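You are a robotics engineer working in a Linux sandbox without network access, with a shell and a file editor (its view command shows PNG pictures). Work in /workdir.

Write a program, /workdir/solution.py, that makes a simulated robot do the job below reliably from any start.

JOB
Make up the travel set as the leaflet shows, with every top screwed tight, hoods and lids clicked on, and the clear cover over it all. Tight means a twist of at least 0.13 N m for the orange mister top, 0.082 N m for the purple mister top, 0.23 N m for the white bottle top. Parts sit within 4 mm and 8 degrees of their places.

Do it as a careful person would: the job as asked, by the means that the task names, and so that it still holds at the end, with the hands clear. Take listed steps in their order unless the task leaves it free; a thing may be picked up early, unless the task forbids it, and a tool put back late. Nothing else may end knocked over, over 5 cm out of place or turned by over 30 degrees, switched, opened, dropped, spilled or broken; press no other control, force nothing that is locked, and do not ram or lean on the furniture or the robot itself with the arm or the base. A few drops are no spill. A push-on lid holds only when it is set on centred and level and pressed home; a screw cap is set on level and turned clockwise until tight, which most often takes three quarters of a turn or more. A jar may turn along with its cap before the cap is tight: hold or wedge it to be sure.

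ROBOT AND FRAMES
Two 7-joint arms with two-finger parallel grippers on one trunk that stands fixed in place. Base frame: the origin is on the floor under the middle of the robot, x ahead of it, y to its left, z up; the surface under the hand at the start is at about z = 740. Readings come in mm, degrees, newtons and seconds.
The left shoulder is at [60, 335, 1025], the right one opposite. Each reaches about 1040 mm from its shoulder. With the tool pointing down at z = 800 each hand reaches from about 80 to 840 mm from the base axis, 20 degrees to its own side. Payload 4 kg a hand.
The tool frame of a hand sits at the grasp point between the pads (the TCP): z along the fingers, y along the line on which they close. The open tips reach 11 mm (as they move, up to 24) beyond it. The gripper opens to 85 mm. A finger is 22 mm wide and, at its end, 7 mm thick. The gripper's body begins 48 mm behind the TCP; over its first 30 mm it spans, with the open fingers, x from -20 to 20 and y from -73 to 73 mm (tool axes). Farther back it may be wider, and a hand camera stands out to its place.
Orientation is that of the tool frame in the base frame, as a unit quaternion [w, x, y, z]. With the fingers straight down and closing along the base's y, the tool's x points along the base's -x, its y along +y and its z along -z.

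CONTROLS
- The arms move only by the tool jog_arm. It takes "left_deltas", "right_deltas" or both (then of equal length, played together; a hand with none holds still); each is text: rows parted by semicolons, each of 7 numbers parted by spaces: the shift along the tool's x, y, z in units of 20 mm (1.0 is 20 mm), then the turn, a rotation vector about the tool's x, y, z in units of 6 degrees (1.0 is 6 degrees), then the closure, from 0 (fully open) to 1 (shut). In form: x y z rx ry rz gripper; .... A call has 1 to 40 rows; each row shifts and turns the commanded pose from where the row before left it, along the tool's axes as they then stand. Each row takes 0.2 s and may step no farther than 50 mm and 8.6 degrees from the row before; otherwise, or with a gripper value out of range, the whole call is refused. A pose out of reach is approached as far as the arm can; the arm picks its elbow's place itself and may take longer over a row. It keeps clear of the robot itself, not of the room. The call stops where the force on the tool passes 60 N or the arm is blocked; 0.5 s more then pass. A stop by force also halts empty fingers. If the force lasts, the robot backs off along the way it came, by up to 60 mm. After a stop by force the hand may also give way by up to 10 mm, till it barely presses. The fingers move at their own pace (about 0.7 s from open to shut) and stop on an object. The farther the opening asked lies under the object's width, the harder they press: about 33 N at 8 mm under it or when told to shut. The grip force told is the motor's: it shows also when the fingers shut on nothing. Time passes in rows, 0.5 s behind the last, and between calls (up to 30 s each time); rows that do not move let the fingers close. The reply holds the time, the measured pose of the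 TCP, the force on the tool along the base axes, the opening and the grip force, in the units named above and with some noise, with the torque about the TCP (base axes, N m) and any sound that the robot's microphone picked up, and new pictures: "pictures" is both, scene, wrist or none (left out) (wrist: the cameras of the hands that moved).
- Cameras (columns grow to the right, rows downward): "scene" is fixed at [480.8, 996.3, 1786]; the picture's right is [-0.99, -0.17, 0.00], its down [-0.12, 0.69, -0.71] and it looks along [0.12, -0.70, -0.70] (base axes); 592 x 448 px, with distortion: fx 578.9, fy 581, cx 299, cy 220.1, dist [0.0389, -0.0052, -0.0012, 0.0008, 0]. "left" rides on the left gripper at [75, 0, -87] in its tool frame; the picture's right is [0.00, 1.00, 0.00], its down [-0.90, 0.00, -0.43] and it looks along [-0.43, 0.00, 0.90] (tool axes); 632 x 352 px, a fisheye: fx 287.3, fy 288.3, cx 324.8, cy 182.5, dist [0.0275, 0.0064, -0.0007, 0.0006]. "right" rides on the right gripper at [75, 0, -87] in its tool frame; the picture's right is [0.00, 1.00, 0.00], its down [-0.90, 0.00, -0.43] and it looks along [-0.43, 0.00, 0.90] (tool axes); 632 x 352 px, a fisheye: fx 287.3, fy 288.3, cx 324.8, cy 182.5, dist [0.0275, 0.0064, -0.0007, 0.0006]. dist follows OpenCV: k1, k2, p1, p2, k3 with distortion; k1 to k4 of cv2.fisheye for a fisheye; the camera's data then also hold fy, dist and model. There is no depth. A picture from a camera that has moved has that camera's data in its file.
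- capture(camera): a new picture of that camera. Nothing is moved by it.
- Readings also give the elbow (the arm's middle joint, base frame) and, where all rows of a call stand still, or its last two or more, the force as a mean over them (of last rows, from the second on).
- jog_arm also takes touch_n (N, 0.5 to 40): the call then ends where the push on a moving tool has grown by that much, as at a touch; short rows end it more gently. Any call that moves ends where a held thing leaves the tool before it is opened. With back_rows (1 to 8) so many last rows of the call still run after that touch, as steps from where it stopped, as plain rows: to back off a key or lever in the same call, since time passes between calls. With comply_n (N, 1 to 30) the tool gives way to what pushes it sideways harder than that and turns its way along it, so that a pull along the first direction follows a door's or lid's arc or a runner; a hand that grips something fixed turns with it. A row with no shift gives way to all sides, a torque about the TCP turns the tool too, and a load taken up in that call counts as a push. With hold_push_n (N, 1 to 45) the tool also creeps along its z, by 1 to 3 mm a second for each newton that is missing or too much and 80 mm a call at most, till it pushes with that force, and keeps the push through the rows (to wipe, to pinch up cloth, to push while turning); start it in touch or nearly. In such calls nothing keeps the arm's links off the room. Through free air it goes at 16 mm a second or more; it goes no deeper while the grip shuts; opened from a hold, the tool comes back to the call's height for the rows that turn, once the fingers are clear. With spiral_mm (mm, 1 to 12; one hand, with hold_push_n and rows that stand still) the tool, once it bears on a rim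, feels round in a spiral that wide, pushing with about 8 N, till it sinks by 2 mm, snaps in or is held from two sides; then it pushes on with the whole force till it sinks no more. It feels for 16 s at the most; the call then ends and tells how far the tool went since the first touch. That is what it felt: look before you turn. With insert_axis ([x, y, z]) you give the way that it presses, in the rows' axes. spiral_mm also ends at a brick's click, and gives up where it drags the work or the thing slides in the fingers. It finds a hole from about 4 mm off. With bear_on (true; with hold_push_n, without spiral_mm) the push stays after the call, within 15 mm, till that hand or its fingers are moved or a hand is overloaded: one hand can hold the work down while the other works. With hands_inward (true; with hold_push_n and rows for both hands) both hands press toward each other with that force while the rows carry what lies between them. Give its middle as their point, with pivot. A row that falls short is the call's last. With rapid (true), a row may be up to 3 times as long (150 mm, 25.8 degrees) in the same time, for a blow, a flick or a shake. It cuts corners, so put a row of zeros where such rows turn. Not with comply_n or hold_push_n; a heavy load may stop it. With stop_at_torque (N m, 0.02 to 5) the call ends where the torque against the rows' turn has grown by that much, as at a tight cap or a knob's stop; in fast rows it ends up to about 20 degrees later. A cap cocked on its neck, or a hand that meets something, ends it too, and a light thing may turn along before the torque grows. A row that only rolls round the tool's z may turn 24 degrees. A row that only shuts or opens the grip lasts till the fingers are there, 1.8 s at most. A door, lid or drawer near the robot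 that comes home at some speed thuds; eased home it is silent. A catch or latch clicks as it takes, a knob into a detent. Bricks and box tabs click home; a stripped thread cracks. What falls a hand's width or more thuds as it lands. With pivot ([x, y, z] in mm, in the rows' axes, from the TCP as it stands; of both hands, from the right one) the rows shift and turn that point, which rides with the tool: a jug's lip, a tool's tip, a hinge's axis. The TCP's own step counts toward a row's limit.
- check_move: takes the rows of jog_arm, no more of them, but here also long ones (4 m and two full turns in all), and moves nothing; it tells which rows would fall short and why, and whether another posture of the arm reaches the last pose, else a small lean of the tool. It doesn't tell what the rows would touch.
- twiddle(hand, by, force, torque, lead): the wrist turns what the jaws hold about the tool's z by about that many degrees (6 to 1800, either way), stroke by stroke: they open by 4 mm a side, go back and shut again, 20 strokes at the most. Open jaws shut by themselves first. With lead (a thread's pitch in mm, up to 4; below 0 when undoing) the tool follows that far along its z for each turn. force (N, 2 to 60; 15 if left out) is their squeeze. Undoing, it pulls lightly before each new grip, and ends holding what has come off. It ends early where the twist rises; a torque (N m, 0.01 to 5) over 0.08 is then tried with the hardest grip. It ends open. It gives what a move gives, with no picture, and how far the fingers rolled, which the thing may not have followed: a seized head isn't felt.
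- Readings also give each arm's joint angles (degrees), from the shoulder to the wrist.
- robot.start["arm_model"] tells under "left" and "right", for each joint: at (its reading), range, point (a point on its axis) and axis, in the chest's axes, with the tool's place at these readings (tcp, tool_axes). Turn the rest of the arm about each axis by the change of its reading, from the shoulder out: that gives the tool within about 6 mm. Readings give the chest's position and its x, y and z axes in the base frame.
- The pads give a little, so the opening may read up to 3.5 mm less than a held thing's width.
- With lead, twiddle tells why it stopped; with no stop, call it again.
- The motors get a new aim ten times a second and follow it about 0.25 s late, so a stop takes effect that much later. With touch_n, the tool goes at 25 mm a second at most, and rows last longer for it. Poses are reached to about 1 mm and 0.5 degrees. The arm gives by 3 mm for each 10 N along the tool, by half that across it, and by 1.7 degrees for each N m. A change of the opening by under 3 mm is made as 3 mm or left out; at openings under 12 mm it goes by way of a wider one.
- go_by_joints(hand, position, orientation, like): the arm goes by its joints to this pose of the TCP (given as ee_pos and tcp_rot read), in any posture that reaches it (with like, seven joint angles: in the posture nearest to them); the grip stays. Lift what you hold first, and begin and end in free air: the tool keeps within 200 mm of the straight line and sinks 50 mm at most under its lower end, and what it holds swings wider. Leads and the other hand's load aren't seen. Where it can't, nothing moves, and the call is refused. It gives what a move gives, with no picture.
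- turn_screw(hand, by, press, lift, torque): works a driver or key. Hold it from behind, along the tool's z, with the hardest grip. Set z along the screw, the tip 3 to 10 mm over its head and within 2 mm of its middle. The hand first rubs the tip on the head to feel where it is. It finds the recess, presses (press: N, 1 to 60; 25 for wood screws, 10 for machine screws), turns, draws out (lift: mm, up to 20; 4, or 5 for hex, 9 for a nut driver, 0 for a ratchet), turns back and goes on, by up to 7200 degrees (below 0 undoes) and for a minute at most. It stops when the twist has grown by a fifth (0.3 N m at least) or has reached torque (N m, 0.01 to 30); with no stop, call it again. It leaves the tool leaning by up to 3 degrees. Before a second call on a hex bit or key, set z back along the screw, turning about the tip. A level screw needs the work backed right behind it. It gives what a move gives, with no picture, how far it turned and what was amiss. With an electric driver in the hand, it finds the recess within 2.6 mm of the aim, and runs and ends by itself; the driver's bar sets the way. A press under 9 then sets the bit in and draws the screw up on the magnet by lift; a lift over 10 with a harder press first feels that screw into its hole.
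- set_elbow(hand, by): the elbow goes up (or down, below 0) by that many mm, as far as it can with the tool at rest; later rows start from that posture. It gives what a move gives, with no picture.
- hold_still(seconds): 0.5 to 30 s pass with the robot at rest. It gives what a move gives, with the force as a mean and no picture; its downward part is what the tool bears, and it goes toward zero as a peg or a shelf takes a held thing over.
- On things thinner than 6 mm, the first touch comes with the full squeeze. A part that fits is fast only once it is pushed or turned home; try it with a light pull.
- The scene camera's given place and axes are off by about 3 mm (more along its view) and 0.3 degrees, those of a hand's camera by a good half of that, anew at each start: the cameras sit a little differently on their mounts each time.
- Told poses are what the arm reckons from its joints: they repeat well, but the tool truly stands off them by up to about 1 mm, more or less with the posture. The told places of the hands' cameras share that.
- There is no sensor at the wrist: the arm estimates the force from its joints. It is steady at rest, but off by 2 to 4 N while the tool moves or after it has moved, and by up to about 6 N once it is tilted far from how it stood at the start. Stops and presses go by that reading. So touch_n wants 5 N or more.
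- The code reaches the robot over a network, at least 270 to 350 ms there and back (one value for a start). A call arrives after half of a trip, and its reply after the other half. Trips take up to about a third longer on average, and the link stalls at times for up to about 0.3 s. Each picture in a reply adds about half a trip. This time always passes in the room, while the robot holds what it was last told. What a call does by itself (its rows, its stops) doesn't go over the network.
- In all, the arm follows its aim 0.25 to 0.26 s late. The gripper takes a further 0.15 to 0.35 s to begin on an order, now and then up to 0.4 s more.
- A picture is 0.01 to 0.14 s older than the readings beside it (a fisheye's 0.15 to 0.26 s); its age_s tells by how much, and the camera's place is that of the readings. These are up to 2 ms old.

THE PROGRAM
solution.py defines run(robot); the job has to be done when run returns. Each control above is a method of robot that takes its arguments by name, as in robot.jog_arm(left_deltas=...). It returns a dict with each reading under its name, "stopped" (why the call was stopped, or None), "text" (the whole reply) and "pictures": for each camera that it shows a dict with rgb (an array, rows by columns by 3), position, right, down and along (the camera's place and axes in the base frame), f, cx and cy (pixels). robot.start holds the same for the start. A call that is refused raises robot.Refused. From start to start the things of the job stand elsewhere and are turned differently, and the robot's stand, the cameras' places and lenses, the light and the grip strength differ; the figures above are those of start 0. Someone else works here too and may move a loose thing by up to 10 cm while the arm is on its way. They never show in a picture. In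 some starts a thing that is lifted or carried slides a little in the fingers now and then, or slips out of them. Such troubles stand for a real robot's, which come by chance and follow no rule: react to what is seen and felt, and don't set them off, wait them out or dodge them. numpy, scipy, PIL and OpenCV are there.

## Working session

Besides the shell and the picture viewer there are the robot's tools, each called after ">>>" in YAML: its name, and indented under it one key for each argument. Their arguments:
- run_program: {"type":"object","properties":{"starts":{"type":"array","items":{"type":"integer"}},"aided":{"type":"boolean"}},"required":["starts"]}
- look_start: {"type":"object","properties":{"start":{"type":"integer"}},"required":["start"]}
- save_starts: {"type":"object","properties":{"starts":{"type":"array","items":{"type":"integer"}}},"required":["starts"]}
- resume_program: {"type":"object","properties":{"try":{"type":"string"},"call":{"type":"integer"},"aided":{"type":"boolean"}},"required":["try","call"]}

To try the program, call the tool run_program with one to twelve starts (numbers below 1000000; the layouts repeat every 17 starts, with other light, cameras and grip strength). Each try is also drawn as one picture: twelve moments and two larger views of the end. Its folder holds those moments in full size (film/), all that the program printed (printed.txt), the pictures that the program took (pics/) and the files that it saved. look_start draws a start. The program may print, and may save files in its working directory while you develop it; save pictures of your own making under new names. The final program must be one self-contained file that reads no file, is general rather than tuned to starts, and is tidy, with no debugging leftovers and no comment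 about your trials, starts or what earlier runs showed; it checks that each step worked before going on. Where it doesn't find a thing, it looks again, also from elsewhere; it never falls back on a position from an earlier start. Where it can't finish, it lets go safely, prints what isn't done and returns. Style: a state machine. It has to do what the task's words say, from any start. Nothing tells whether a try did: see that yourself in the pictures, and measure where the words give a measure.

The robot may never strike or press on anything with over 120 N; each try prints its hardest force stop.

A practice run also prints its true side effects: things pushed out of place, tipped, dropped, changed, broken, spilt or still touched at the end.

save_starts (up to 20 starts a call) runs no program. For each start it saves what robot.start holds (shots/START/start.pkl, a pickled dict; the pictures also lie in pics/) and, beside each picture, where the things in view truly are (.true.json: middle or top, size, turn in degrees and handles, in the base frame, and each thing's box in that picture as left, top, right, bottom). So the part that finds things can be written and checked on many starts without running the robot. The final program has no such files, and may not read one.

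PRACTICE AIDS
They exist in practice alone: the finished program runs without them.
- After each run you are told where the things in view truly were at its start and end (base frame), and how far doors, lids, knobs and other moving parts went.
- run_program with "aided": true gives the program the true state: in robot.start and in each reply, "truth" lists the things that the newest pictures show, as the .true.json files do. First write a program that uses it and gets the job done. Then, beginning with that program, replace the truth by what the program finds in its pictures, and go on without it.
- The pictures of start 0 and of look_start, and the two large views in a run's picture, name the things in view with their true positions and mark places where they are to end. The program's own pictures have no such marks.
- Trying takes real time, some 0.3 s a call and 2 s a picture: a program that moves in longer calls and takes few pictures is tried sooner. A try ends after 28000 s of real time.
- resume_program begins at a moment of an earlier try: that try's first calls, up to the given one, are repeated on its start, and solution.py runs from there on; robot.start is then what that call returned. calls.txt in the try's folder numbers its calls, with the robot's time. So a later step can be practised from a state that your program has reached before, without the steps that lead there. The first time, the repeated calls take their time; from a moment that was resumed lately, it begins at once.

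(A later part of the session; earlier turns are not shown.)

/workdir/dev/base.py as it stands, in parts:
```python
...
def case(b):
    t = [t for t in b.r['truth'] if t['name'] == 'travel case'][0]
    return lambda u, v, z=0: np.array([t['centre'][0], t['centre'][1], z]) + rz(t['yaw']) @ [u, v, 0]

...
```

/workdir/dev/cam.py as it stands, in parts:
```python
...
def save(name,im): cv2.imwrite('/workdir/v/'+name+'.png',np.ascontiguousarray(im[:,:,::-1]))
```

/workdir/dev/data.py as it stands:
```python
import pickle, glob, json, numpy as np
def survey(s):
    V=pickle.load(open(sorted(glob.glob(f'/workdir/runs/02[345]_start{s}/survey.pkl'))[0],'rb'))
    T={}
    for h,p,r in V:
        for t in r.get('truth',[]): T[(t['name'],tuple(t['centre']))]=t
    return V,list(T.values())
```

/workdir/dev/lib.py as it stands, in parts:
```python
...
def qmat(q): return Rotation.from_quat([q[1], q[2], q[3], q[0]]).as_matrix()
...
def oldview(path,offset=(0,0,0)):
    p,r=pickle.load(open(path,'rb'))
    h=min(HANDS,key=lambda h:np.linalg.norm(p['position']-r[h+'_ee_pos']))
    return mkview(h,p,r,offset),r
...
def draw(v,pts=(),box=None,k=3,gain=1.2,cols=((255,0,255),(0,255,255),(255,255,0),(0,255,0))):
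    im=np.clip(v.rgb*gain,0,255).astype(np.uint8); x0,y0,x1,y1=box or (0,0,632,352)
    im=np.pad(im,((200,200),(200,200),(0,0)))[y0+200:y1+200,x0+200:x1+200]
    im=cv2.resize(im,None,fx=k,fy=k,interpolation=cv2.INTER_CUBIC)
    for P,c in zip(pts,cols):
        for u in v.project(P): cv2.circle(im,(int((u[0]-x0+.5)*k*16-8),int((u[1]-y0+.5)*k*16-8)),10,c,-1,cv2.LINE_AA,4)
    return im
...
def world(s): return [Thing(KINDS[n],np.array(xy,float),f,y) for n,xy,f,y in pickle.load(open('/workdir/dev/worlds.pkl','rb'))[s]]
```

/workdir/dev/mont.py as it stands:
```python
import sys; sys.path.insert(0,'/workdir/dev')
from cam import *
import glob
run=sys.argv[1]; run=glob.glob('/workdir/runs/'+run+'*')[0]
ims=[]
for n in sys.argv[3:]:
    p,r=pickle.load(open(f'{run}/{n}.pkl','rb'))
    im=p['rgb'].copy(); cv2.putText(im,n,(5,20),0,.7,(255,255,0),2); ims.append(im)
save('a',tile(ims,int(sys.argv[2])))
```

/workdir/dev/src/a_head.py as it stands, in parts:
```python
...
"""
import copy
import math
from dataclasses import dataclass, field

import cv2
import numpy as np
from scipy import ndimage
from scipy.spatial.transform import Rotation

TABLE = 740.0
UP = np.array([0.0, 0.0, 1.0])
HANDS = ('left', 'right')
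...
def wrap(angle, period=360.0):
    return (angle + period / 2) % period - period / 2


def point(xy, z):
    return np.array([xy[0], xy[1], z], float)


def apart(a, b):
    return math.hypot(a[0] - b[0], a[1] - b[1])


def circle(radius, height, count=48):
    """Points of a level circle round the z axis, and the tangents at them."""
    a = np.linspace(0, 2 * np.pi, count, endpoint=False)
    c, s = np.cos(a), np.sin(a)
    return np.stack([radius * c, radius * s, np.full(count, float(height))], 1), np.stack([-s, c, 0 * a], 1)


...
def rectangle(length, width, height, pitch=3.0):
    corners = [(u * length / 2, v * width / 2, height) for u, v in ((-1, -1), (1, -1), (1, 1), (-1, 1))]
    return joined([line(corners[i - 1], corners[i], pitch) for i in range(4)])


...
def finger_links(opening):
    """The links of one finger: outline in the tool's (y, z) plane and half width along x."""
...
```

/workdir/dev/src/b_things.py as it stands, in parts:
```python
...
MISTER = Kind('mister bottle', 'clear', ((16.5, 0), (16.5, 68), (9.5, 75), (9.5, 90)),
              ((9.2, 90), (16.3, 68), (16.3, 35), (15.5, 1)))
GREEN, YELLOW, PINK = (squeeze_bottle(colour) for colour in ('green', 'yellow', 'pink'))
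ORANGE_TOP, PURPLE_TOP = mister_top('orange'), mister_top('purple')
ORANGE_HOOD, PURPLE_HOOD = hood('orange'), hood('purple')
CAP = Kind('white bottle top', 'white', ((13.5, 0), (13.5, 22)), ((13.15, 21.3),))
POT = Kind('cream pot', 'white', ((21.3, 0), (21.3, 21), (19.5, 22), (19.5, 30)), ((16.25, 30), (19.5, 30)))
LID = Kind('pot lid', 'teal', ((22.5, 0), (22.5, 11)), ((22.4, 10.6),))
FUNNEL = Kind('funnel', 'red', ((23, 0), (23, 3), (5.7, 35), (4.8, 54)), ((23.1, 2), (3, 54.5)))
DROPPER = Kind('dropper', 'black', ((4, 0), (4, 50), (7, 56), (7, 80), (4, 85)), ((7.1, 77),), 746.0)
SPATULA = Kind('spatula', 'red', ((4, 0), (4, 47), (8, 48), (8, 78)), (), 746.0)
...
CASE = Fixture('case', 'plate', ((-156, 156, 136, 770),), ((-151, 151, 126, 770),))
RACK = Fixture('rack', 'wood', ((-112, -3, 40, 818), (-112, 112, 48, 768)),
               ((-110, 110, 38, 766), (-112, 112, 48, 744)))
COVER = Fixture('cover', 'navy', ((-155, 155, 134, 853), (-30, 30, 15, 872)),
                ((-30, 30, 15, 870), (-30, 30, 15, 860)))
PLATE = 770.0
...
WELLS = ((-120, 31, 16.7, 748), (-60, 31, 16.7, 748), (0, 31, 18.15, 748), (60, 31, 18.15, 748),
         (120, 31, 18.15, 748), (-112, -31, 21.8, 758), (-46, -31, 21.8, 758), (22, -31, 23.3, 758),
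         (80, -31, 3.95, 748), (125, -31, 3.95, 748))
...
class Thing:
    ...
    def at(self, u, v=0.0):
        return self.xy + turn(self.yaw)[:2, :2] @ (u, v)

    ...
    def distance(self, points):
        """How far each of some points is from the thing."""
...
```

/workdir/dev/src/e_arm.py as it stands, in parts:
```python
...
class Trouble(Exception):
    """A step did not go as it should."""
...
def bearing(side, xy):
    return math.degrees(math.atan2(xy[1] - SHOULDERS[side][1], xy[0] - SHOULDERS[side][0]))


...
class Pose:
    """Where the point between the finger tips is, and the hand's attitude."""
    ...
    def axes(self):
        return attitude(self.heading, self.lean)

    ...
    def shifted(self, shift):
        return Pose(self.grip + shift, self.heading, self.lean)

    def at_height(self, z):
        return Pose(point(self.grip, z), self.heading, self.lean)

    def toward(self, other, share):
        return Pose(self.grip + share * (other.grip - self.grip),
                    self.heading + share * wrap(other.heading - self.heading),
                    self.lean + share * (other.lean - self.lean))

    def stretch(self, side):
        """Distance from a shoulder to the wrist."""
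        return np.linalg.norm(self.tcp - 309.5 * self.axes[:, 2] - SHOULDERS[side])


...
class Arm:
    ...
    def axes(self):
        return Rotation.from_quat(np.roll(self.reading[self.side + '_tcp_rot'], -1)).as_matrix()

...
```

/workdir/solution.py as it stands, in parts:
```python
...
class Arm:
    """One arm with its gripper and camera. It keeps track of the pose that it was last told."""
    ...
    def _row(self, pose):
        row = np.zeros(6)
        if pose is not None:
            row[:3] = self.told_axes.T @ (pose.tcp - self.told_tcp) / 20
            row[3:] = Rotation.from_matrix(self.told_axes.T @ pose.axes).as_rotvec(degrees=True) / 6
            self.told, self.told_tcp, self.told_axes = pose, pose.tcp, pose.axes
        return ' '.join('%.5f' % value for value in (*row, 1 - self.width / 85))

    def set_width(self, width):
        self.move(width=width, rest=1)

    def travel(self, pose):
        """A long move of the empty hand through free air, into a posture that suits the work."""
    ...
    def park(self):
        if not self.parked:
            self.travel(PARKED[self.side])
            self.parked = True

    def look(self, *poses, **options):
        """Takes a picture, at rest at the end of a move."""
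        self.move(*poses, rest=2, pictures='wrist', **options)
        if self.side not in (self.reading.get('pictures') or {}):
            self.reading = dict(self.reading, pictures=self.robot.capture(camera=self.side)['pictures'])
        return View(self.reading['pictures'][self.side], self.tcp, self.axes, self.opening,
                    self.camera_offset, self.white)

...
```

```bash
cd /workdir; sed -n '/^def run/,$p' runs/021_start0/solution.py; grep -E "^grip|heard" runs/02[012]_start0/printed.txt | cut -c1-190 | cut -d/ -f3- | head -40; ls runs/021_start0/pics | head -4; ls runs/021_start0/*.pkl | xargs -n1 basename | tr '\n' ' '; df -h /workdir | tail -1
```

```text
def run(robot):
    b = Bot(robot); h = 'right'
    joints(b, h, [400, -450, 1050], top(-20, 10)); h = 'left'
    pots = sorted([np.array(t['centre']) for t in b.r['truth'] if t['name'] == 'cream pot'], key=lambda p: -p[1])
    for i, P in enumerate(pots):
        n = 'pot%d' % i
        pick(b, h, P, 766, 25, 43, n, lift=60); truth(b, 'cream pot')
        off = where(b, 'cream pot', G_of(b, h)) - G_of(b, h); Q = case(b)((-112, -46)[i], -30.5)
        R = carry(b, h, Q - off, 804, 25, n); truth(b, 'cream pot', 'travel case')
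        down(b, h, 30, step=3, touch_n=6); truth(b, 'cream pot', 'travel case')
        grip(b, h, 55); down(b, h, -90); b.shot(h, n + '_done'); truth(b, 'cream pot', 'travel case')
    for i, P in enumerate(([643, 293, 0], [737, 279, 0])):
        n = 'lid%d' % i
        R = top(bearing(h, P), 25); joints(b, h, gp([P[0], P[1], 900], R), R); b.move(h, gp([P[0], P[1], 830], R), R, g=clos(62))
        P = blob(b.shot(h, n + '_pre'), teal, 750, np.array(P)); print('lid', P)
        pick(b, h, P, 757, 25, 44, n, lift=70, wopen=62)
        off = blob(b.shot(h), teal, G_of(b, h)[2] - 7, G_of(b, h)) - G_of(b, h); print('off', off)
        Q = where(b, 'cream pot', case(b)((-112, -46)[i], -30.5))
        R = carry(b, h, Q - off, 815, 25, n)
        down(b, h, 30, step=3, touch_n=6); truth(b, 'cream pot', 'travel case'); b.shot(h, n + '_on'); print(G_of(b, h))
        b.verbose = False
        for k in range(10):
            b.move(h, b.c[h][0] - [0, 0, 3], pictures='none'); show(b, h)
            if 'heard' in b.r['text']: break
        b.move(h, b.c[h][0] + [0, 0, 3 * k + 3]); b.verbose = True
        grip(b, h, 56); down(b, h, -60); b.sync(h); b.shot(h, n + '_done'); truth(b, 'cream pot', 'travel case')
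    P = where(b, 'funnel'); n = 'fun'
    pick(b, h, P, 792, 25, 10, n, lift=60, wopen=35); truth(b, 'funnel')
    off = where(b, 'funnel') - G_of(b, h); Q = case(b)(22, -30.5)
    R = carry(b, h, Q - off, 830, 25, n, via=900); truth(b, 'funnel', 'travel case')
    down(b, h, 30, step=3, touch_n=6); truth(b, 'funnel', 'travel case')
    grip(b, h, 30); down(b, h, -90); b.shot(h, n + '_done'); truth(b, 'funnel', 'travel case')
    joints(b, h, [400, 450, 1050], top(20, 10)); h = 'right'
    for name, n, gz, w, u in (('dropper', 'dr', 816, 14, 80), ('spatula', 'sp', 814, 4, 125)):
        P = where(b, name); t = [t for t in b.r['truth'] if name in t['name']][0]
        az = t['yaw'] + 90
        pick(b, h, P, gz, 28, 16 if n == 'sp' else w, n, lift=60, az=az if n == 'sp' else None); truth(b, name)
        off = where(b, name) - G_of(b, h); Q = case(b)(u, -30.5)
        az = [t for t in b.r['truth'] if t['name'] == 'travel case'][0]['yaw'] + 90
        R = carry(b, h, Q - off, gz + 28, 28, n, az=az if n == 'sp' else None, via=930); truth(b, name, 'travel case'); print(Q)
        down(b, h, 30, step=2, touch_n=5); truth(b, name, 'travel case'); b.shot(h, n + '_on')
        grip(b, h, 28); down(b, h, -90); b.shot(h, n + '_done'); truth(b, name, 'travel case')
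printed.txt:grip 40 322.2 [770.0, 146.4, 849.0] az -145.5 F [0.3, 1.5, -2.6] M [-0.02, -0.17, 0.01] open 40.3 0.2 
printed.txt:grip 16 335.2 [788.7, -193.1, 845.6] az -169.1 F [2.1, 2.4, 1.2] M [-0.28, 0.09, -0.11] open 24.1 31.9 
printed.txt:grip 36 363.6 [763.7, 88.5, 863.1] az -148.8 F [2.5, 1.3, -2.3] M [0.06, 0.15, 0.21] open 36.0 0.1 
printed.txt:grip 17 484.1 [645.5, -307.9, 769.3] az -176.9 F [1.0, -0.4, 0.9] M [0.04, 0.34, 0.3] open 21.4 18.8 
printed.txt: 506.6 [763.9, 147.0, 871.0] az -145.4 F [-1.1, -2.5, 9.6] M [0.21, 0.08, 0.3] open 21.4 18.5 ['heard: snap']
printed.txt:grip 40 515.5 [761.5, 146.7, 866.3] az -145.5 F [0.5, 0.3, -1.2] M [0.17, 0.01, 0.15] open 39.6 0.2 
printed.txt:grip 17 529.5 [573.6, -366.2, 768.5] az 176.8 F [0.4, 1.4, -1.7] M [-0.17, -0.07, 0.08] open 21.1 18.9 
printed.txt: 554.0 [756.6, 85.6, 870.0] az -149.3 F [0.7, 0.9, 6.4] M [-0.07, 0.1, 0.2] open 21.1 19.2 ['heard: snap']
printed.txt:grip 40 563.7 [756.5, 86.0, 871.8] az -149.3 F [1.9, 1.1, -2.3] M [0.07, 0.1, -0.04] open 40.3 0.1 
printed.txt:grip 35 582.1 [579.9, 211.6, 777.6] az 166.7 F [2.3, 0.0, 2.3] M [-0.12, 0.19, -0.16] open 42.2 25.6 
printed.txt:grip 55 598.6 [701.4, 146.8, 805.4] az 163.7 F [0.5, 0.1, -0.1] M [-0.08, -0.01, -0.04] open 55.4 0.0 
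printed.txt:grip 35 610.0 [538.1, 115.7, 776.2] az 155.4 F [0.2, 0.9, -0.3] M [-0.15, 0.05, 0.08] open 41.9 25.2 
printed.txt:grip 55 627.0 [695.7, 81.3, 794.6] az 158.0 F [1.8, 0.1, -0.3] M [-0.25, 0.25, -0.05] open 55.1 0.1 
printed.txt:grip 36 644.2 [636.0, 291.2, 768.3] az 175.6 F [2.4, 0.4, -0.7] M [-0.08, 0.29, 0.06] open 45.2 32.3 
printed.txt: 673.1 [701.7, 146.6, 802.4] az 164.0 F [-0.5, 0.9, 20.9] M [-0.24, 0.16, 0.04] open 45.2 32.5 ['heard: snap']
printed.txt:grip 56 675.6 [697.7, 148.7, 809.7] az 163.9 F [2.1, -0.1, -1.6] M [0.01, 0.19, -0.24] open 56.1 0.0 
printed.txt:grip 36 690.6 [729.6, 277.4, 766.8] az 175.0 F [2.4, 0.9, -1.2] M [-0.18, 0.19, -0.11] open 45.2 32.2 
printed.txt:grip 56 721.8 [706.2, 82.0, 814.4] az 158.3 F [1.2, 0.9, -0.7] M [-0.34, 0.01, -0.2] open 56.1 0.0 
printed.txt:grip 2 733.3 [556.3, 290.6, 802.2] az 174.8 F [2.6, 0.1, -0.1] M [-0.29, 0.33, 0.13] open 11.2 25.4 
printed.txt:grip 30 753.4 [686.4, 14.7, 831.5] az 153.2 F [1.7, 0.9, -0.4] M [0.03, 0.01, -0.28] open 30.0 0.0 
printed.txt:grip 6 771.7 [719.0, -347.0, 826.3] az 178.9 F [0.1, 1.4, -0.6] M [-0.05, 0.01, 0.22] open 13.9 28.1 
printed.txt:grip 28 791.0 [684.6, -47.8, 828.1] az -155.4 F [1.5, -0.2, 0.7] M [-0.03, 0.28, 0.4] open 27.7 0.0 
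printed.txt:grip 8 803.0 [741.5, -299.4, 824.2] az 156.0 F [-0.6, 1.2, 0.9] M [-0.01, 0.02, 0.24] open 15.8 28.8 
printed.txt:grip 28 822.0 [685.3, -91.5, 848.3] az 176.7 F [0.5, 2.5, 0.9] M [-0.27, 0.19, 0.0] open 28.1 0.0 
printed.txt:grip 4 840.6 [724.9, 433.5, 878.2] az 176.9 F [3.2, -0.2, -1.4] M [0.09, 0.12, 0.17] open 15.8 32.7 
printed.txt:grip 40 873.5 [726.9, 41.3, 899.5] az 86.8 F [0.0, -1.6, -1.8] M [0.25, -0.29, -0.14] open 40.3 0.0 
379_right.json
379_right.png
383_left.json
383_left.png
dr_aim.pkl dr_done.pkl dr_grip.pkl dr_held.pkl dr_look.pkl dr_on.pkl dr_over.pkl fun_aim.pkl fun_done.pkl fun_grip.pkl fun_held.pkl fun_look.pkl fun_over.pkl lid0_aim.pkl lid0_done.pkl lid0_grip.pkl lid0_held.pkl lid0_look.pkl lid0_on.pkl lid0_over.pkl lid0_pre.pkl lid1_aim.pkl lid1_done.pkl lid1_grip.pkl lid1_held.pkl lid1_look.pkl lid1_on.pkl lid1_over.pkl lid1_pre.pkl pot0_aim.pkl pot0_done.pkl pot0_grip.pkl pot0_held.pkl pot0_look.pkl pot0_over.pkl pot1_aim.pkl pot1_done.pkl pot1_grip.pkl pot1_held.pkl pot1_look.pkl pot1_over.pkl sp_aim.pkl sp_done.pkl sp_grip.pkl sp_held.pkl sp_look.pkl sp_on.pkl sp_over.pkl /dev/vda        252G  1.9G   80G   3% /
```

```bash
cd /workdir; python dev/mont.py 021 3 pot0_aim lid1_aim fun_aim dr_look dr_aim sp_aim; python -c "
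from PIL import Image; print(Image.open('/workdir/v/a.png').size)"
```

```text
(1896, 704)
```

View /workdir/v/a.png

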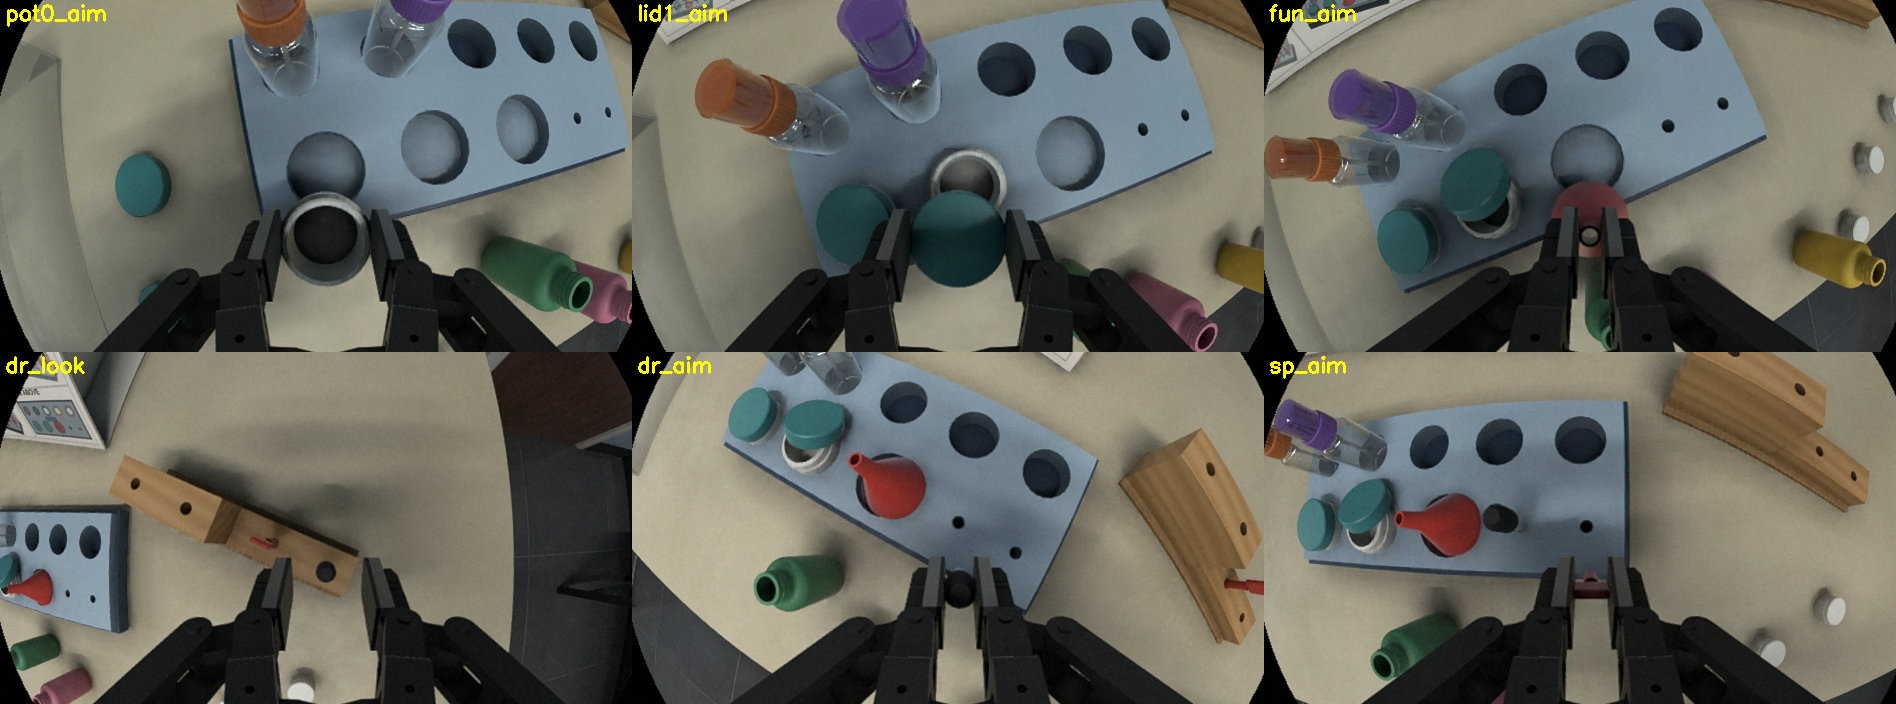

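```bash
cd /workdir; python - <<'E'
import re
p='dev/src/a_head.py'; s=open(p).read()
s=s.replace("import copy\nimport math\n","import copy\nimport functools\nimport math\n").replace("from scipy import ndimage\n","from scipy.spatial import cKDTree\n").replace("from dataclasses import dataclass, field","from dataclasses import dataclass")
s=s.rstrip('\n')+'''


@functools.cache
def hand_points(opening):
    """Points, in the tool frame, all over the fingers, the body, the wrist and the camera."""
    parts = [rectangle(40, 80, z, 6)[0] for z in (-48, -63, -78)] + [rectangle(14, 80, -48, 6)[0]]
    parts += [circle(38 if z > -160 else 48, z, 24)[0] for z in range(-80, -330, -15)]
    parts += [circle(math.sqrt(28 ** 2 - z ** 2), z, 16)[0] + (75, 0, -87) for z in range(-27, 28, 9)]
    for outline, half in finger_links(opening):
        outline = np.array(outline, float)
        rim = np.vstack([np.linspace(a, b, math.ceil(apart(a, b) / 6), endpoint=False)
                         for a, b in zip(outline, np.roll(outline, -1, 0))])
        parts += [np.column_stack([np.full(len(rim), x), rim * (side, 1)]) for side in (-1, 1) for x in (-half, 0, half)]
    return np.vstack(parts)
'''
open(p,'w').write(s)
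E
cat > dev/src/f_plan.py <<'E'


# ---------------------------------------------------------------------------------------------- planning

REACH = 712.0


@dataclass(frozen=True)
class Grasp:
    """How a kind of thing is held: height of the grip over its foot, its width there, and the hand's leans."""
    height: float
    width: float
    leans: tuple = (37, 30, 44, 23)
    squeeze: float = 9.0
    tail: float = 0.0

    @property
    def wide(self):
        return self.width + 13

    @property
    def loose(self):
        return self.width + 7


GRASPS = {MISTER: Grasp(60, 33), CAP: Grasp(19, 27), POT: Grasp(28.5, 42.6, (25, 32, 18)),
          LID: Grasp(17, 45, (25, 32, 39)), FUNNEL: Grasp(52, 11, (25, 32, 18)),
          DROPPER: Grasp(70, 14, (18, 24, 30)), SPATULA: Grasp(68, 16, (18, 24, 30)),
          COVER: Grasp(131, 15.5, (50, 44, 56), 12),
          **dict.fromkeys((GREEN, YELLOW, PINK), Grasp(55, 36)),
          **dict.fromkeys((ORANGE_TOP, PURPLE_TOP), Grasp(17.5, 24, tail=68)),
          **dict.fromkeys((ORANGE_HOOD, PURPLE_HOOD), Grasp(19, 22, squeeze=5))}


@dataclass(frozen=True)
class Step:
    """A part and its well. Heights of its foot: on the rim, set in, and fastened by a twist (N m) or a click."""
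    kind: object
    well: int
    rim: float
    seat: float
    home: float = None
    twist: float = None

    def __str__(self):
        return self.kind.name + ('' if self.well is None else ' at well %d' % (self.well + 1))


STEPS = (*(Step(kind, well, PLATE, 748) for well, kind in enumerate((MISTER, MISTER, GREEN, YELLOW, PINK))),
         Step(ORANGE_TOP, 0, 838, 828, 824.5, 0.13), Step(PURPLE_TOP, 1, 838, 828, 824.5, 0.082),
         Step(ORANGE_HOOD, 0, 862.5, 843, 842), Step(PURPLE_HOOD, 1, 862.5, 843, 842),
         *(Step(CAP, well, 834, 825, 821, 0.23) for well in (2, 3, 4)),
         *(Step(POT, well, PLATE, 758) for well in (5, 6)), *(Step(LID, well, 788, 782, 779) for well in (5, 6)),
         Step(FUNNEL, 7, PLATE, 758), Step(DROPPER, 8, PLATE, 748), Step(SPATULA, 9, PLATE, 748),
         Step(COVER, None, PLATE, 761))


def hand_at(pose, opening):
    return pose.tcp + hand_points(round(opening)) @ pose.axes.T


def clearance(points, things):
    """The least distance of some points from the table and the things on it."""
    points = points[points[:, 2] < 900]
    gaps = [25.0, points[:, 2].min(initial=900) - TABLE]
    for thing in things if len(points) else ():
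        size = 175 if isinstance(thing.kind, Fixture) else 50
        near = points[np.abs(points[:, :2] - thing.xy).max(1) < size]
        if len(near):
            gaps.append(thing.distance(near).min())
    return min(gaps)


def rate(side, pose, opening, things, rise):
    """How good a pose is to work in. It is less than 0 if the hand doesn't fit or can't rise from there."""
    spare = REACH - pose.shifted(rise * UP).stretch(side)
    if spare < 0:
        return spare
    room = clearance(hand_at(pose, opening), things) - 1
    aside = wrap(pose.heading - bearing(side, pose.grip))
    return room if room < 0 else min(room, 9) + 2 * min(spare / 50, 1) + 3 * math.cos(math.radians(aside)) ** 3


def best_pose(side, grip, lean, opening, things, rise, heading=None):
    headings = bearing(side, grip) + np.arange(-72, 73, 8) if heading is None else [heading]
    poses = [Pose(grip, heading, lean) for heading in headings]
    return max(((rate(side, pose, opening, things, rise), pose) for pose in poses), key=lambda entry: entry[0])


def plan_transfer(part, goal, things, sides=HANDS):
    """Chooses the hand, and its poses for taking a part and for leaving it as the goal stands."""
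    grasp, plans = GRASPS[part.kind], []
    square = {SPATULA: 90, COVER: 0}.get(part.kind)
    for side in sides:
        for rank, lean in enumerate(grasp.leans):
            ends = []
            for thing, opening in ((part, grasp.wide), (goal, grasp.loose)):
                grip = point(thing.xy, thing.foot + grasp.height)
                ahead = bearing(side, grip)
                heading = None if square is None else ahead + wrap(thing.yaw + square - ahead, 180)
                others = [other for other in things if apart(other.xy, thing.xy) > 8 or other.kind in (CASE, RACK)]
                ends.append(best_pose(side, grip, lean, opening, others, 60 + 0.6 * grasp.tail, heading))
            (first, take), (second, leave) = ends
            worst = min(first, second)
            plans.append((worst if worst < 0 else worst + 0.3 * max(first, second) + 6 - 1.5 * rank, side, take, leave))
    score, side, take, leave = max(plans, key=lambda plan: plan[0])
    if score < 0:
        raise Trouble('no hand has room or reach for the ' + part.kind.name)
    return side, take, leave


def clear_height(start, end, opening, things, load=None, margin=10):
    """The lowest height, from that of the end on, at which the hand and its load get from start to end."""
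    shares = np.linspace(0, 1, 2 + int(apart(start.grip, end.grip) / 15 + abs(wrap(end.heading - start.heading)) / 12))
    height = end.grip[2]
    for pose in (start.toward(end, share) for share in shares):
        while height < 1020:
            level = pose.at_height(height)
            points = [hand_at(level, opening)] + ([] if load is None else [level.grip + load])
            if clearance(np.vstack(points), things) >= margin:
                break
            height += 4
    return height


def plan_screwing(top, case, things):
    """Chooses the hand that turns a top, the ends of its stroke, and the other hand's pose on the bottle."""
    grasp, plans = GRASPS[top.kind], []
    others = [thing for thing in things if apart(thing.xy, top.xy) > 8]
    across = wrap(case.yaw + 90, 180)
    for side, holder, away in (('left', 'right', 1), ('right', 'left', -1)):
        holds = [Pose(point(top.xy, 797), across + away * angle, lean) for angle in (20, 15, 10, 5, 0) for lean in (78, 72)]
        holds = [pose.shifted(4 * pose.axes[:, 2]) for pose in holds]
        hold = next((pose for pose in holds if clearance(hand_at(pose, 44), others) > 3), None)
        if hold is None:
            continue
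        holding_hand = cKDTree(hand_at(hold, 36))
        for lean in (20, 26, 32, 38):
            stroke = []
            for heading in bearing(side, top.xy) + np.arange(-80, 81, 5):
                pose = Pose(point(top.xy, top.foot + grasp.height), heading, lean)
                points = hand_at(pose.shifted(-6 * UP), grasp.wide)
                fits = (pose.shifted(30 * UP).stretch(side) < REACH and clearance(points, others) > 4
                        and holding_hand.query(points, distance_upper_bound=20)[0].min() > 15)
                stroke = stroke[-18:] + [pose] if fits else []
                if stroke:
                    aside = wrap(stroke[len(stroke) // 2].heading - bearing(side, top.xy))
                    plans.append((5 * len(stroke) - 0.3 * abs(aside), side, stroke[-1], stroke[0], holder, hold))
    if not plans:
        raise Trouble('the hands have no room to screw on the ' + top.kind.name)
    return max(plans, key=lambda plan: plan[0])[1:]
E
cat > dev/t_plan.py <<'E'
exec(open('/workdir/dev/lib.py').read())
import time
for s in map(int,sys.argv[1:]):
    W=[t for t in world(s) if t.xy[0]<850]; case=W[0]; loose=W[2:]; out=[]; t0=time.time()
    for st in STEPS:
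        c=[t for t in loose if t.kind is st.kind]
        if not c: out.append('-'); continue
        part=c[0]; goal=Thing(st.kind,case.xy if st.well is None else case.at(*WELLS[st.well][:2]),st.seat,case.yaw)
        try:
            side,a,b=plan_transfer(part,goal,W); g=GRASPS[st.kind]
            oa=[o for o in W if apart(o.xy,part.xy)>8 or o.kind in (CASE,RACK)]; ob=[o for o in W if apart(o.xy,goal.xy)>8 or o.kind in (CASE,RACK)]
            txt='%s%d %d/%d c%.0f/%.0f'%(side[0],a.lean,a.heading,b.heading,clearance(hand_at(a,g.wide),oa),clearance(hand_at(b,g.loose),ob))
        except Trouble as e: txt='FAIL'
        loose.remove(part); W.remove(part); W.append(goal)
        if st.twist:
            try:
                side,a,b,h,hold=plan_screwing(goal,case,W); txt+=' [%s%d %d..%d h%d/%d]'%(side[0],a.lean,a.heading,b.heading,hold.heading,hold.lean)
            except Trouble: txt+=' [FAIL]'
        if st.home: goal.foot=st.home
        out.append(st.kind.name[:3]+' '+txt)
    print(s,'%.0fs'%(time.time()-t0),'; '.join(out))
E
python dev/t_plan.py 0 3 9
```

```text
0 5s mis l37 -41/-14 c21/23; mis r37 9/30 c25/13; gre l37 -36/0 c12/10; yel r37 23/31 c25/11; pin r37 32/11 c25/11; ora r37 7/34 c2/22 [FAIL]; pur r37 10/30 c2/20 [FAIL]; ora r37 2/34 c3/17; pur r37 -3/30 c3/22; whi r37 17/27 c4/19 [FAIL]; whi l37 -48/-27 c4/15 [FAIL]; whi l37 -50/-31 c4/15 [FAIL]; cre l25 -13/-15 c11/4; cre l25 -24/-21 c17/4; pot l25 -5/-15 c5/13; pot l25 -4/-29 c5/10; fun l25 -5/-26 c25/24; dro r18 -1/24 c18/25; spa r18 -24/-6 c12/14; cov l56 -2/-96 c25/25
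3 5s mis l37 -38/-15 c25/23; mis r37 10/30 c25/12; gre r37 34/27 c10/11; yel r37 21/23 c21/10; pin r37 29/18 c25/11; ora r37 5/34 c2/23 [FAIL]; pur r37 9/30 c2/21 [FAIL]; ora l37 -50/-15 c3/25; pur r37 -4/30 c3/23; whi l37 -49/0 c4/13 [FAIL]; whi l37 -52/-27 c4/15 [FAIL]; whi l37 -54/-31 c4/14 [FAIL]; cre l25 -14/-17 c17/4; cre l25 -22/-22 c17/4; pot l25 -3/-17 c5/13; pot l25 -3/-22 c5/11; fun l25 -3/-27 c25/24; dro r18 -2/23 c16/25; spa r18 -8/2 c12/14; cov l50 4/-87 c25/25
9 6s mis l37 -40/-16 c22/23; mis r37 9/33 c25/13; gre r37 13/29 c12/11; yel r37 26/17 c21/10; pin r37 31/12 c25/11; ora r37 5/36 c2/22 [FAIL]; pur r37 9/33 c2/20 [FAIL]; ora r37 5/36 c3/17; pur r37 -2/33 c3/22; whi r37 9/29 c4/19 [FAIL]; whi l37 -45/-30 c4/15 [FAIL]; -; cre l25 -25/-18 c17/4; cre l25 -16/-24 c17/4; pot l25 24/-18 c5/13; pot l25 -7/-24 c5/10; fun l25 -5/-29 c25/24; dro r18 -4/26 c15/25; spa r18 10/-1 c11/14; cov l50 8/-91 c25/25
```

```bash
cd /workdir; cat > /tmp/t.py <<'E'
exec(open('/workdir/dev/lib.py').read())
case=Thing(CASE,np.array([734.,34]),740,-90)
B=[Thing(k,case.at(*WELLS[i][:2]),748) for i,k in enumerate((MISTER,MISTER,GREEN,YELLOW,PINK))]
for z in (792,797,802):
  for lean in (66,72,78):
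    for sh in (0,-4,-7):
        row=[]
        for ang in (0,5,10,15,20):
            p=Pose(point(B[3].xy,z),ang,lean); p=p.shifted(sh*p.axes[:,2])
            row.append('%4.1f/%4.1f'%(clearance(hand_at(p,44),[B[2],B[4]]),clearance(hand_at(p,44),[case])))
        print(z,lean,sh,row)
print([np.round(np.array(o),1).tolist() for o,h in finger_links(44)])
E
python /tmp/t.py
```

```text
792 66 0 [' 9.0/ 7.8', ' 7.5/ 7.8', ' 5.2/ 7.8', ' 0.4/ 7.8', '-4.6/ 7.8']
792 66 -4 ['10.2/ 9.5', ' 8.4/ 9.5', ' 6.5/ 9.5', ' 3.4/ 9.5', '-1.5/ 9.5']
792 66 -7 ['11.3/10.7', ' 9.1/10.7', ' 7.2/10.7', ' 5.0/10.7', ' 0.7/10.7']
792 72 0 [' 9.4/ 8.4', ' 7.9/ 8.4', ' 4.8/ 8.4', ' 1.3/ 8.4', '-3.6/ 8.4']
792 72 -4 ['10.8/ 9.6', ' 8.7/ 9.6', ' 6.9/ 9.6', ' 4.0/ 9.6', '-0.4/ 9.6']
792 72 -7 ['12.1/10.6', ' 9.6/10.6', ' 7.5/10.6', ' 5.3/10.6', ' 1.9/10.6']
792 78 0 [' 9.8/ 4.0', ' 8.2/ 4.0', ' 4.8/ 4.0', ' 0.9/ 4.0', '-2.8/ 4.0']
792 78 -4 ['11.4/ 5.5', ' 9.1/ 5.4', ' 7.3/ 5.0', ' 3.5/ 4.8', '-0.2/ 4.8']
792 78 -7 ['12.7/ 7.9', '10.2/ 7.6', ' 7.8/ 6.8', ' 5.6/ 5.8', ' 2.3/ 5.4']
797 66 0 [' 9.0/12.8', ' 7.6/12.8', ' 5.3/12.8', ' 0.5/12.8', '-1.4/12.8']
797 66 -4 ['10.2/14.5', ' 8.4/14.5', ' 7.0/14.5', ' 3.5/14.5', ' 0.3/14.5']
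797 66 -7 ['11.5/15.7', ' 9.3/15.7', ' 7.5/15.7', ' 5.7/15.7', ' 2.0/15.7']
797 72 0 [' 9.4/13.4', ' 7.9/13.4', ' 6.2/13.4', ' 1.5/13.4', '-3.3/13.4']
797 72 -4 ['10.8/14.6', ' 8.7/14.6', ' 7.0/14.6', ' 4.5/14.6', '-0.4/14.6']
797 72 -7 ['12.1/15.6', ' 9.6/15.6', ' 7.5/15.6', ' 5.6/15.6', ' 1.9/15.6']
797 78 0 [' 9.8/ 9.0', ' 8.2/ 9.0', ' 6.4/ 9.0', ' 2.1/ 9.0', '-2.8/ 9.0']
797 78 -4 ['11.4/10.2', ' 9.1/10.1', ' 7.3/ 9.9', ' 5.1/ 9.8', ' 0.3/ 9.8']
797 78 -7 ['12.7/11.9', '10.2/11.7', ' 7.8/11.2', ' 5.6/10.6', ' 2.8/10.4']
802 66 0 [' 9.8/17.8', ' 8.4/17.8', ' 6.5/17.8', ' 3.5/17.8', '-1.4/17.8']
802 66 -4 ['11.6/19.5', ' 9.4/19.5', ' 7.4/19.5', ' 5.2/19.5', ' 1.6/19.5']
802 66 -7 ['12.7/20.7', '10.4/20.7', ' 8.0/20.7', ' 5.7/20.7', ' 3.5/20.7']
802 72 0 [' 9.9/18.4', ' 8.5/18.4', ' 6.3/18.4', ' 1.7/18.4', '-0.2/18.4']
802 72 -4 ['11.7/19.6', ' 9.6/19.6', ' 7.5/19.6', ' 5.0/19.6', ' 1.6/19.6']
802 72 -7 ['12.7/20.6', '10.7/20.6', ' 8.2/20.6', ' 6.0/20.6', ' 3.3/20.6']
802 78 0 ['10.0/14.0', ' 8.5/14.0', ' 6.8/14.0', ' 2.1/14.0', '-2.3/14.0']
802 78 -4 ['11.8/15.1', ' 9.6/15.0', ' 7.6/14.8', ' 5.4/14.8', ' 0.3/14.8']
802 78 -7 ['12.7/16.4', '10.8/16.3', ' 8.3/16.0', ' 6.1/15.6', ' 2.8/15.4']
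[[[22.0, 22.1], [29.3, 22.1], [29.3, -15.9], [22.0, -15.9]], [[29.0, 5.1], [34.0, 0.1], [37.0, -13.9], [29.0, -15.9]], [[24.0, -15.9], [36.0, -13.9], [50.5, -23.4], [53.5, -28.9], [47.5, -34.9], [25.5, -28.4]], [[47.5, -22.9], [53.5, -26.9], [67.2, -74.7], [55.2, -74.7], [41.5, -28.9]], [[29.5, -16.4], [35.5, -20.4], [19.0, -79.0], [7.0, -77.0], [23.5, -20.4]], [[67.2, -74.7], [37.0, -90.0], [25.0, -83.0], [57.2, -69.7]]]
```

```bash
cd /workdir; python - <<'E'
p='dev/src/f_plan.py'; s=open(p).read()
s=s.replace("Pose(point(top.xy, 797), across + away * angle, lean) for angle in (20, 15, 10, 5, 0) for lean in (78, 72)]","Pose(point(top.xy, 792), across + away * angle, 76) for angle in (20, 15, 10, 5, 0)]")
s=s.replace("pose.shifted(4 * pose.axes[:, 2])","pose.shifted(-4 * pose.axes[:, 2])").replace("clearance(hand_at(pose, 44), others) > 3)","clearance(hand_at(pose, 44), others) > 4.5)")
s=s.replace("pose.shifted(-6 * UP), grasp.wide)","pose.shifted(-4 * UP), grasp.wide)").replace("[0].min() > 15)","[0].min() > 11)")
s=s.replace('''    room = clearance(hand_at(pose, opening), things) - 1
    aside = wrap(pose.heading - bearing(side, pose.grip))
    return room if room < 0 else min(room, 9) + 2 * min(spare / 50, 1) + 3 * math.cos(math.radians(aside)) ** 3
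''','''    points = hand_at(pose, opening)
    beside = [thing for thing in things if thing.distance(point(pose.grip, TABLE)) > 0]
    least = clearance(points, things) - 1
    if least < 0:
        return least
    aside = wrap(pose.heading - bearing(side, pose.grip))
    return min(clearance(points, beside, False), 12) + 4 * min(spare / 120, 1) + 3 * math.cos(math.radians(aside)) ** 3
''')
s=s.replace('''def clearance(points, things):''','''def clearance(points, things, table=True):''').replace("gaps = [25.0, points[:, 2].min(initial=900) - TABLE]","gaps = [min(25.0, points[:, 2].min(initial=900) - TABLE) if table else 25.0]")
open(p,'w').write(s)
E
python dev/t_plan.py 0 3 9
```

```text
0 10s mis l37 -41/-14 c21/23; mis l37 -44/5 c25/14; gre l37 -44/8 c17/12; yel r37 23/39 c25/13; pin r37 32/3 c25/12; ora r37 7/34 c2/22 [FAIL]; pur r37 10/30 c2/20 [FAIL]; ora r37 2/34 c3/17; pur r37 -11/30 c3/22; whi l37 -48/-7 c4/14 [r38 82..77 h-16/76]; whi r37 10/23 c4/18 [r38 88..78 h-16/76]; whi r37 1/19 c4/18 [r38 89..79 h-16/76]; cre l25 -21/-15 c14/4; cre l25 -24/-5 c17/4; pot l25 -5/-15 c5/13; pot l25 3/-37 c5/12; fun l25 -5/-26 c25/24; dro r18 -1/24 c18/25; spa r18 -24/-6 c12/14; cov l56 -2/-96 c25/25
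3 10s mis l37 -38/-15 c25/23; mis r37 10/30 c25/12; gre r37 42/19 c14/12; yel r37 21/15 c21/12; pin r37 29/10 c25/11; ora r37 5/34 c2/23 [l38 -80..-90 h13/76]; pur r37 9/30 c2/21 [l38 -79..-89 h13/76]; ora l37 -50/-15 c3/25; pur r37 -4/30 c3/23; whi l37 -65/0 c4/13 [l38 -83..-83 h13/76]; whi r37 9/23 c4/19 [l38 -82..-82 h13/76]; whi r37 2/18 c4/20 [l38 -71..-76 h23/76]; cre l25 -14/-17 c17/4; cre l25 -22/-38 c17/4; pot l25 -3/-17 c5/13; pot l25 -3/-30 c5/13; fun l25 -3/-27 c25/24; dro r18 -2/23 c16/25; spa r18 -8/2 c12/14; cov l50 4/-87 c25/25
9 11s mis l37 -40/-16 c22/23; mis r37 9/33 c25/13; gre r37 13/37 c12/12; yel r37 26/41 c21/12; pin r37 31/12 c25/11; ora r37 5/36 c2/22 [r38 86..71 h-21/76]; pur r37 9/33 c2/20 [l38 -86..-101 h9/76]; ora r37 61/36 c3/17; pur r37 -2/33 c3/22; whi r37 9/29 c4/19 [r38 94..84 h-11/76]; whi l37 -45/-30 c4/15 [l38 -85..-100 h9/76]; -; cre l25 -25/-18 c17/4; cre r25 46/35 c17/4; pot l25 24/-18 c5/13; pot l25 -7/-32 c5/12; fun l25 -5/-29 c25/24; dro r18 -4/26 c15/25; spa r18 10/-1 c11/14; cov l50 8/-91 c25/25
```

```bash
cd /workdir; cat > /tmp/t.py <<'E'
exec(open('/workdir/dev/lib.py').read())
for hl,hz,flip in ((76,792,0),(82,795,0),(60,797,1),(55,797,1)):
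    hold=Pose(np.array([0,0,hz],float),0,hl); hold=hold.shifted(-4*hold.axes[:,2])
    P=hand_points(36)*((-1,-1,1) if flip else 1); H=hold.tcp+P@hold.axes.T; T=cKDTree(H)
    print('hold',hl,hz,flip,'lowest',H[np.argmin(H[:,2])])
    for lean in (0,10,20,30,38,46):
        row=[]
        for h in range(0,131,10):
            p=Pose(np.array([0,0,840.]),h,lean); d,i=T.query(hand_at(p,36)); k=np.argmin(d); row.append('%3.0f%s'%(d[k],'c' if H[i[k],2]>860 else 'f'))
        print(lean,' '.join(row))
E
python /tmp/t.py
```

```text
hold 76 792 0 lowest [-102.34   -0.    778.35]
0  18f  15f  13f  12f  13f  14f   8c   3c   2c   2c   2c   3c   8c  14f
10  17c  15f  13f  12f  11c   7c   2c   2c   2c   2c   3c   8c  13f  14f
20   1c   2c   4c   4c   2c   1c   1c   1c   1c   2c   7c  11f  12f  13f
30   2c   2c   1c   1c   2c   2c   2c   2c   1c   6c  13c  11f  12f  13f
38   2c   1c   1c   1c   1c   1c   2c   1c   3c  10c  15f  12f  11f  12f
46   2c   1c   1c   1c   1c   2c   1c   1c   5c  14c  15f  13f  11f  12f
hold 82 795 0 lowest [-100.35   -0.    770.73]
0  20f  17f  15f  14f  14f  16f  16f  12c  10c  11c  10c  12c  16f  16f
10  20f  17f  15f  14f  13f  15f  10c   7c   9c  11c  12c  14f  15f  16f
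20  12c  12c  14c  14c   9c   6c   2c   3c   9c  12c  14f  13f  14f  15f
30   3c   6c   4c   5c   3c   0c   3c   4c   9c  14c  15f  13f  14f  14f
38   2c   1c   1c   0c   1c   1c   2c   4c  10c  17c  16f  14f  13f  14f
46   3c   3c   2c   3c   1c   2c   2c   4c  12c  19f  17f  15f  13f  14f
hold 60 797 1 lowest [-121.84    0.    755.97]
0   6f   3f   3f   4f   5f   4f   3f   3f   4f   7f   4f   3f   3f   4f
10   8f   5f   3f   3f   5f   4f   3f   2f   3f   7f   5f   2f   3f   5f
20   9f   5f   3f   2f   5f   4f   4f   3f   3f   4f   5f   3f   3f   5f
30   9f   6f   4f   3f   3f   3c   3c   4c   4f   3f   5f   3f   3f   3f
38   5c   6f   4f   2c   3f   3c   3f   3c   5f   4f   5f   3f   4f   3f
46   1c   3c   3c   1f   1f   2f   1f   3f   5f   5f   4f   4f   3f   4f
hold 55 797 1 lowest [-124.95    0.    766.75]
0   4f   2f   2f   3f   2f   3f   2f   2f   4f   5c   4f   2f   2f   3f
10   5f   2f   1f   2f   3f   3f   2f   3c   2f   6c   4f   3f   1f   3f
20   6f   3f   2f   2f   3f   2f   2f   2f   2f   5f   4f   2f   2f   2f
30   3c   3f   1f   2f   2f   1c   2c   4f   1f   3f   3f   3f   2f   1f
38   3c   2c   2f   1f   1f   1f   1f   2f   2f   3f   2f   3f   1f   1f
46   2f   1f   1c   1c   1f   0c   1f   1c   1f   2f   2f   3f   2f   2f
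```

```bash
cd /workdir; ls runs/01[1-4]_start9/*.pkl | tr '\n' ' '; cat > /tmp/t.py <<'E'
exec(open('/workdir/dev/lib.py').read())
ims=[]
import os
for n in ('a0','a1'):
    f=sorted(glob.glob(f'/workdir/runs/01*_start9/{n}.pkl'))[-1]
    v,r=oldview(f); P=np.array(r['right_ee_pos'])+hand_points(40)@qmat(r['right_tcp_rot']).T
    ims.append(draw(v,[P[::2]],(120,-10,520,330),2,1.6))
save('a',np.hstack(ims))
E
python /tmp/t.py
```

```text
runs/011_start9/a0.pkl runs/011_start9/a1.pkl runs/011_start9/green.pkl runs/011_start9/h0.pkl runs/011_start9/h1.pkl runs/011_start9/h2.pkl runs/011_start9/h3.pkl runs/011_start9/pink.pkl runs/011_start9/s.pkl 
```

View /workdir/v/a.png

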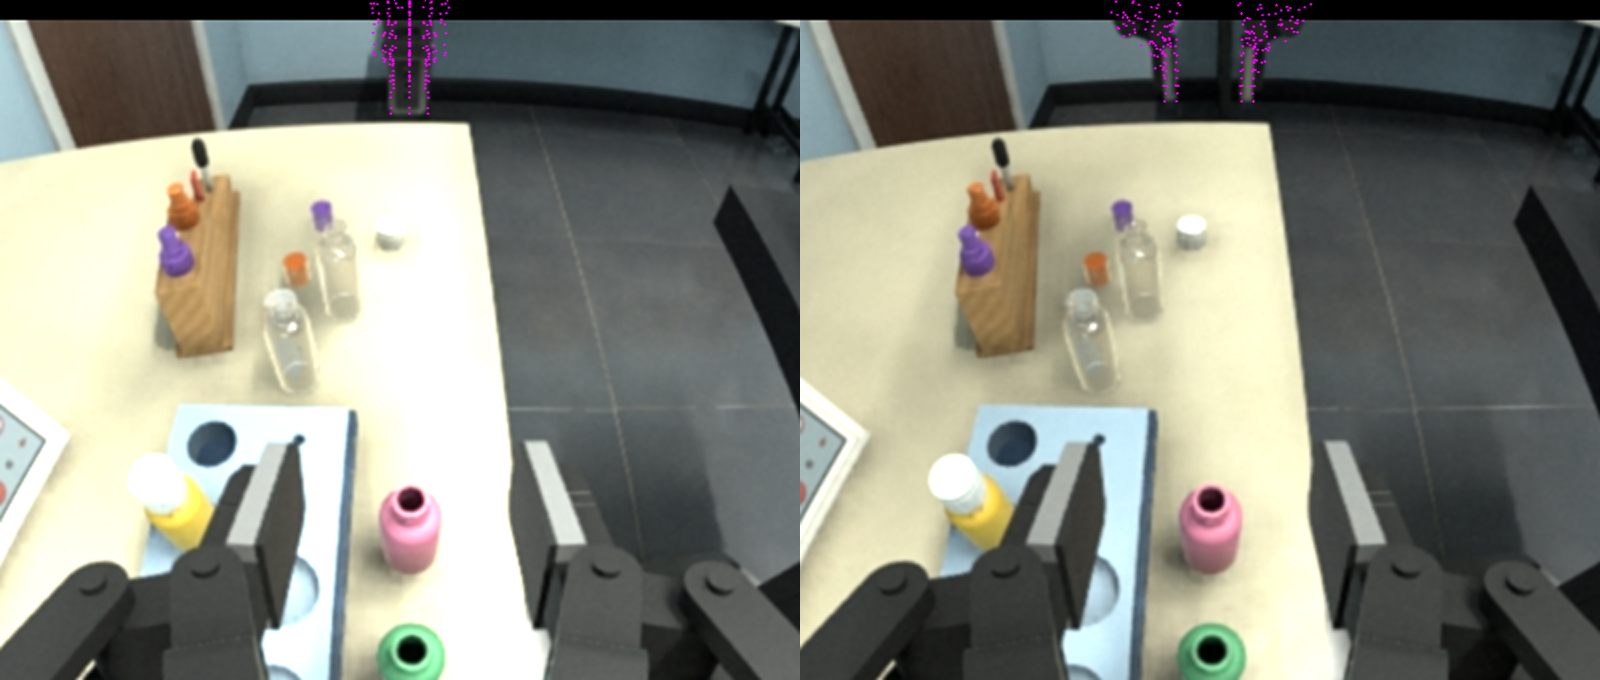

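```bash
cd /workdir; cat > dev/e16.py <<'E'

import pickle
def run(robot):
    np.set_printoptions(suppress=True, precision=2, linewidth=200)
    L, R = Arm(robot, 'left'), Arm(robot, 'right'); R.park(); L.park(); out = []
    for head, lean in ((0, 0), (0, 60), (90, 20)):
        R.travel(Pose(np.array([580, -120, 960.]), head, lean)); R.set_width(36)
        if not out: L.travel(Pose(np.array([560, 40, 1060.]), -90, 90))
        v = L.look(); out.append((v.__dict__, R.tcp, R.axes))
    pickle.dump(out, open('hands.pkl', 'wb'))
    R.park(); L.park()
    def rows(a, poses):
        keep = a.told, a.told_tcp, a.told_axes
        t = '; '.join(a._row(p) for p in poses); a.told, a.told_tcp, a.told_axes = keep
        return t
    for hl, dz in ((82, 41), (76, 48)):
        H = Pose(np.array([740, 0, 950.]), 0, hl); L.travel(H.shifted(-4 * H.axes[:, 2])); L.set_width(36)
        print('holder', hl, L.reading['left_joint angles'], L.reading['left_elbow'], L.pose.grip)
        for lean in (10, 20, 38, 46):
            P = Pose(np.array([740, 0, 950. + dz]), 30 if lean < 30 else 90, lean)
            try: R.travel(P.shifted(np.array([0, -140, 20])))
            except robot.Refused as e: print('refused', e); continue
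            for h in (-30, 0, 20, 40, 60, 75, 90, 105):
                Q = Pose(P.grip, h, lean)
                r = robot.check_move(right_deltas=rows(R, [Q.shifted(np.array([0, -140, 20])), Q.shifted(60 * UP), Q]))
                print(' lean', lean, 'head', h, 'stretch %.0f' % Q.stretch('right'), 'model %.0f' % cKDTree(hand_at(L.pose, 36)).query(hand_at(Q, 36))[0].min(), r['text'][:260].replace('\n', ' | '))
            R.park()
E
cat dev/src/[a-f]_*.py dev/e16.py > solution.py
```

```text
(no output)
```

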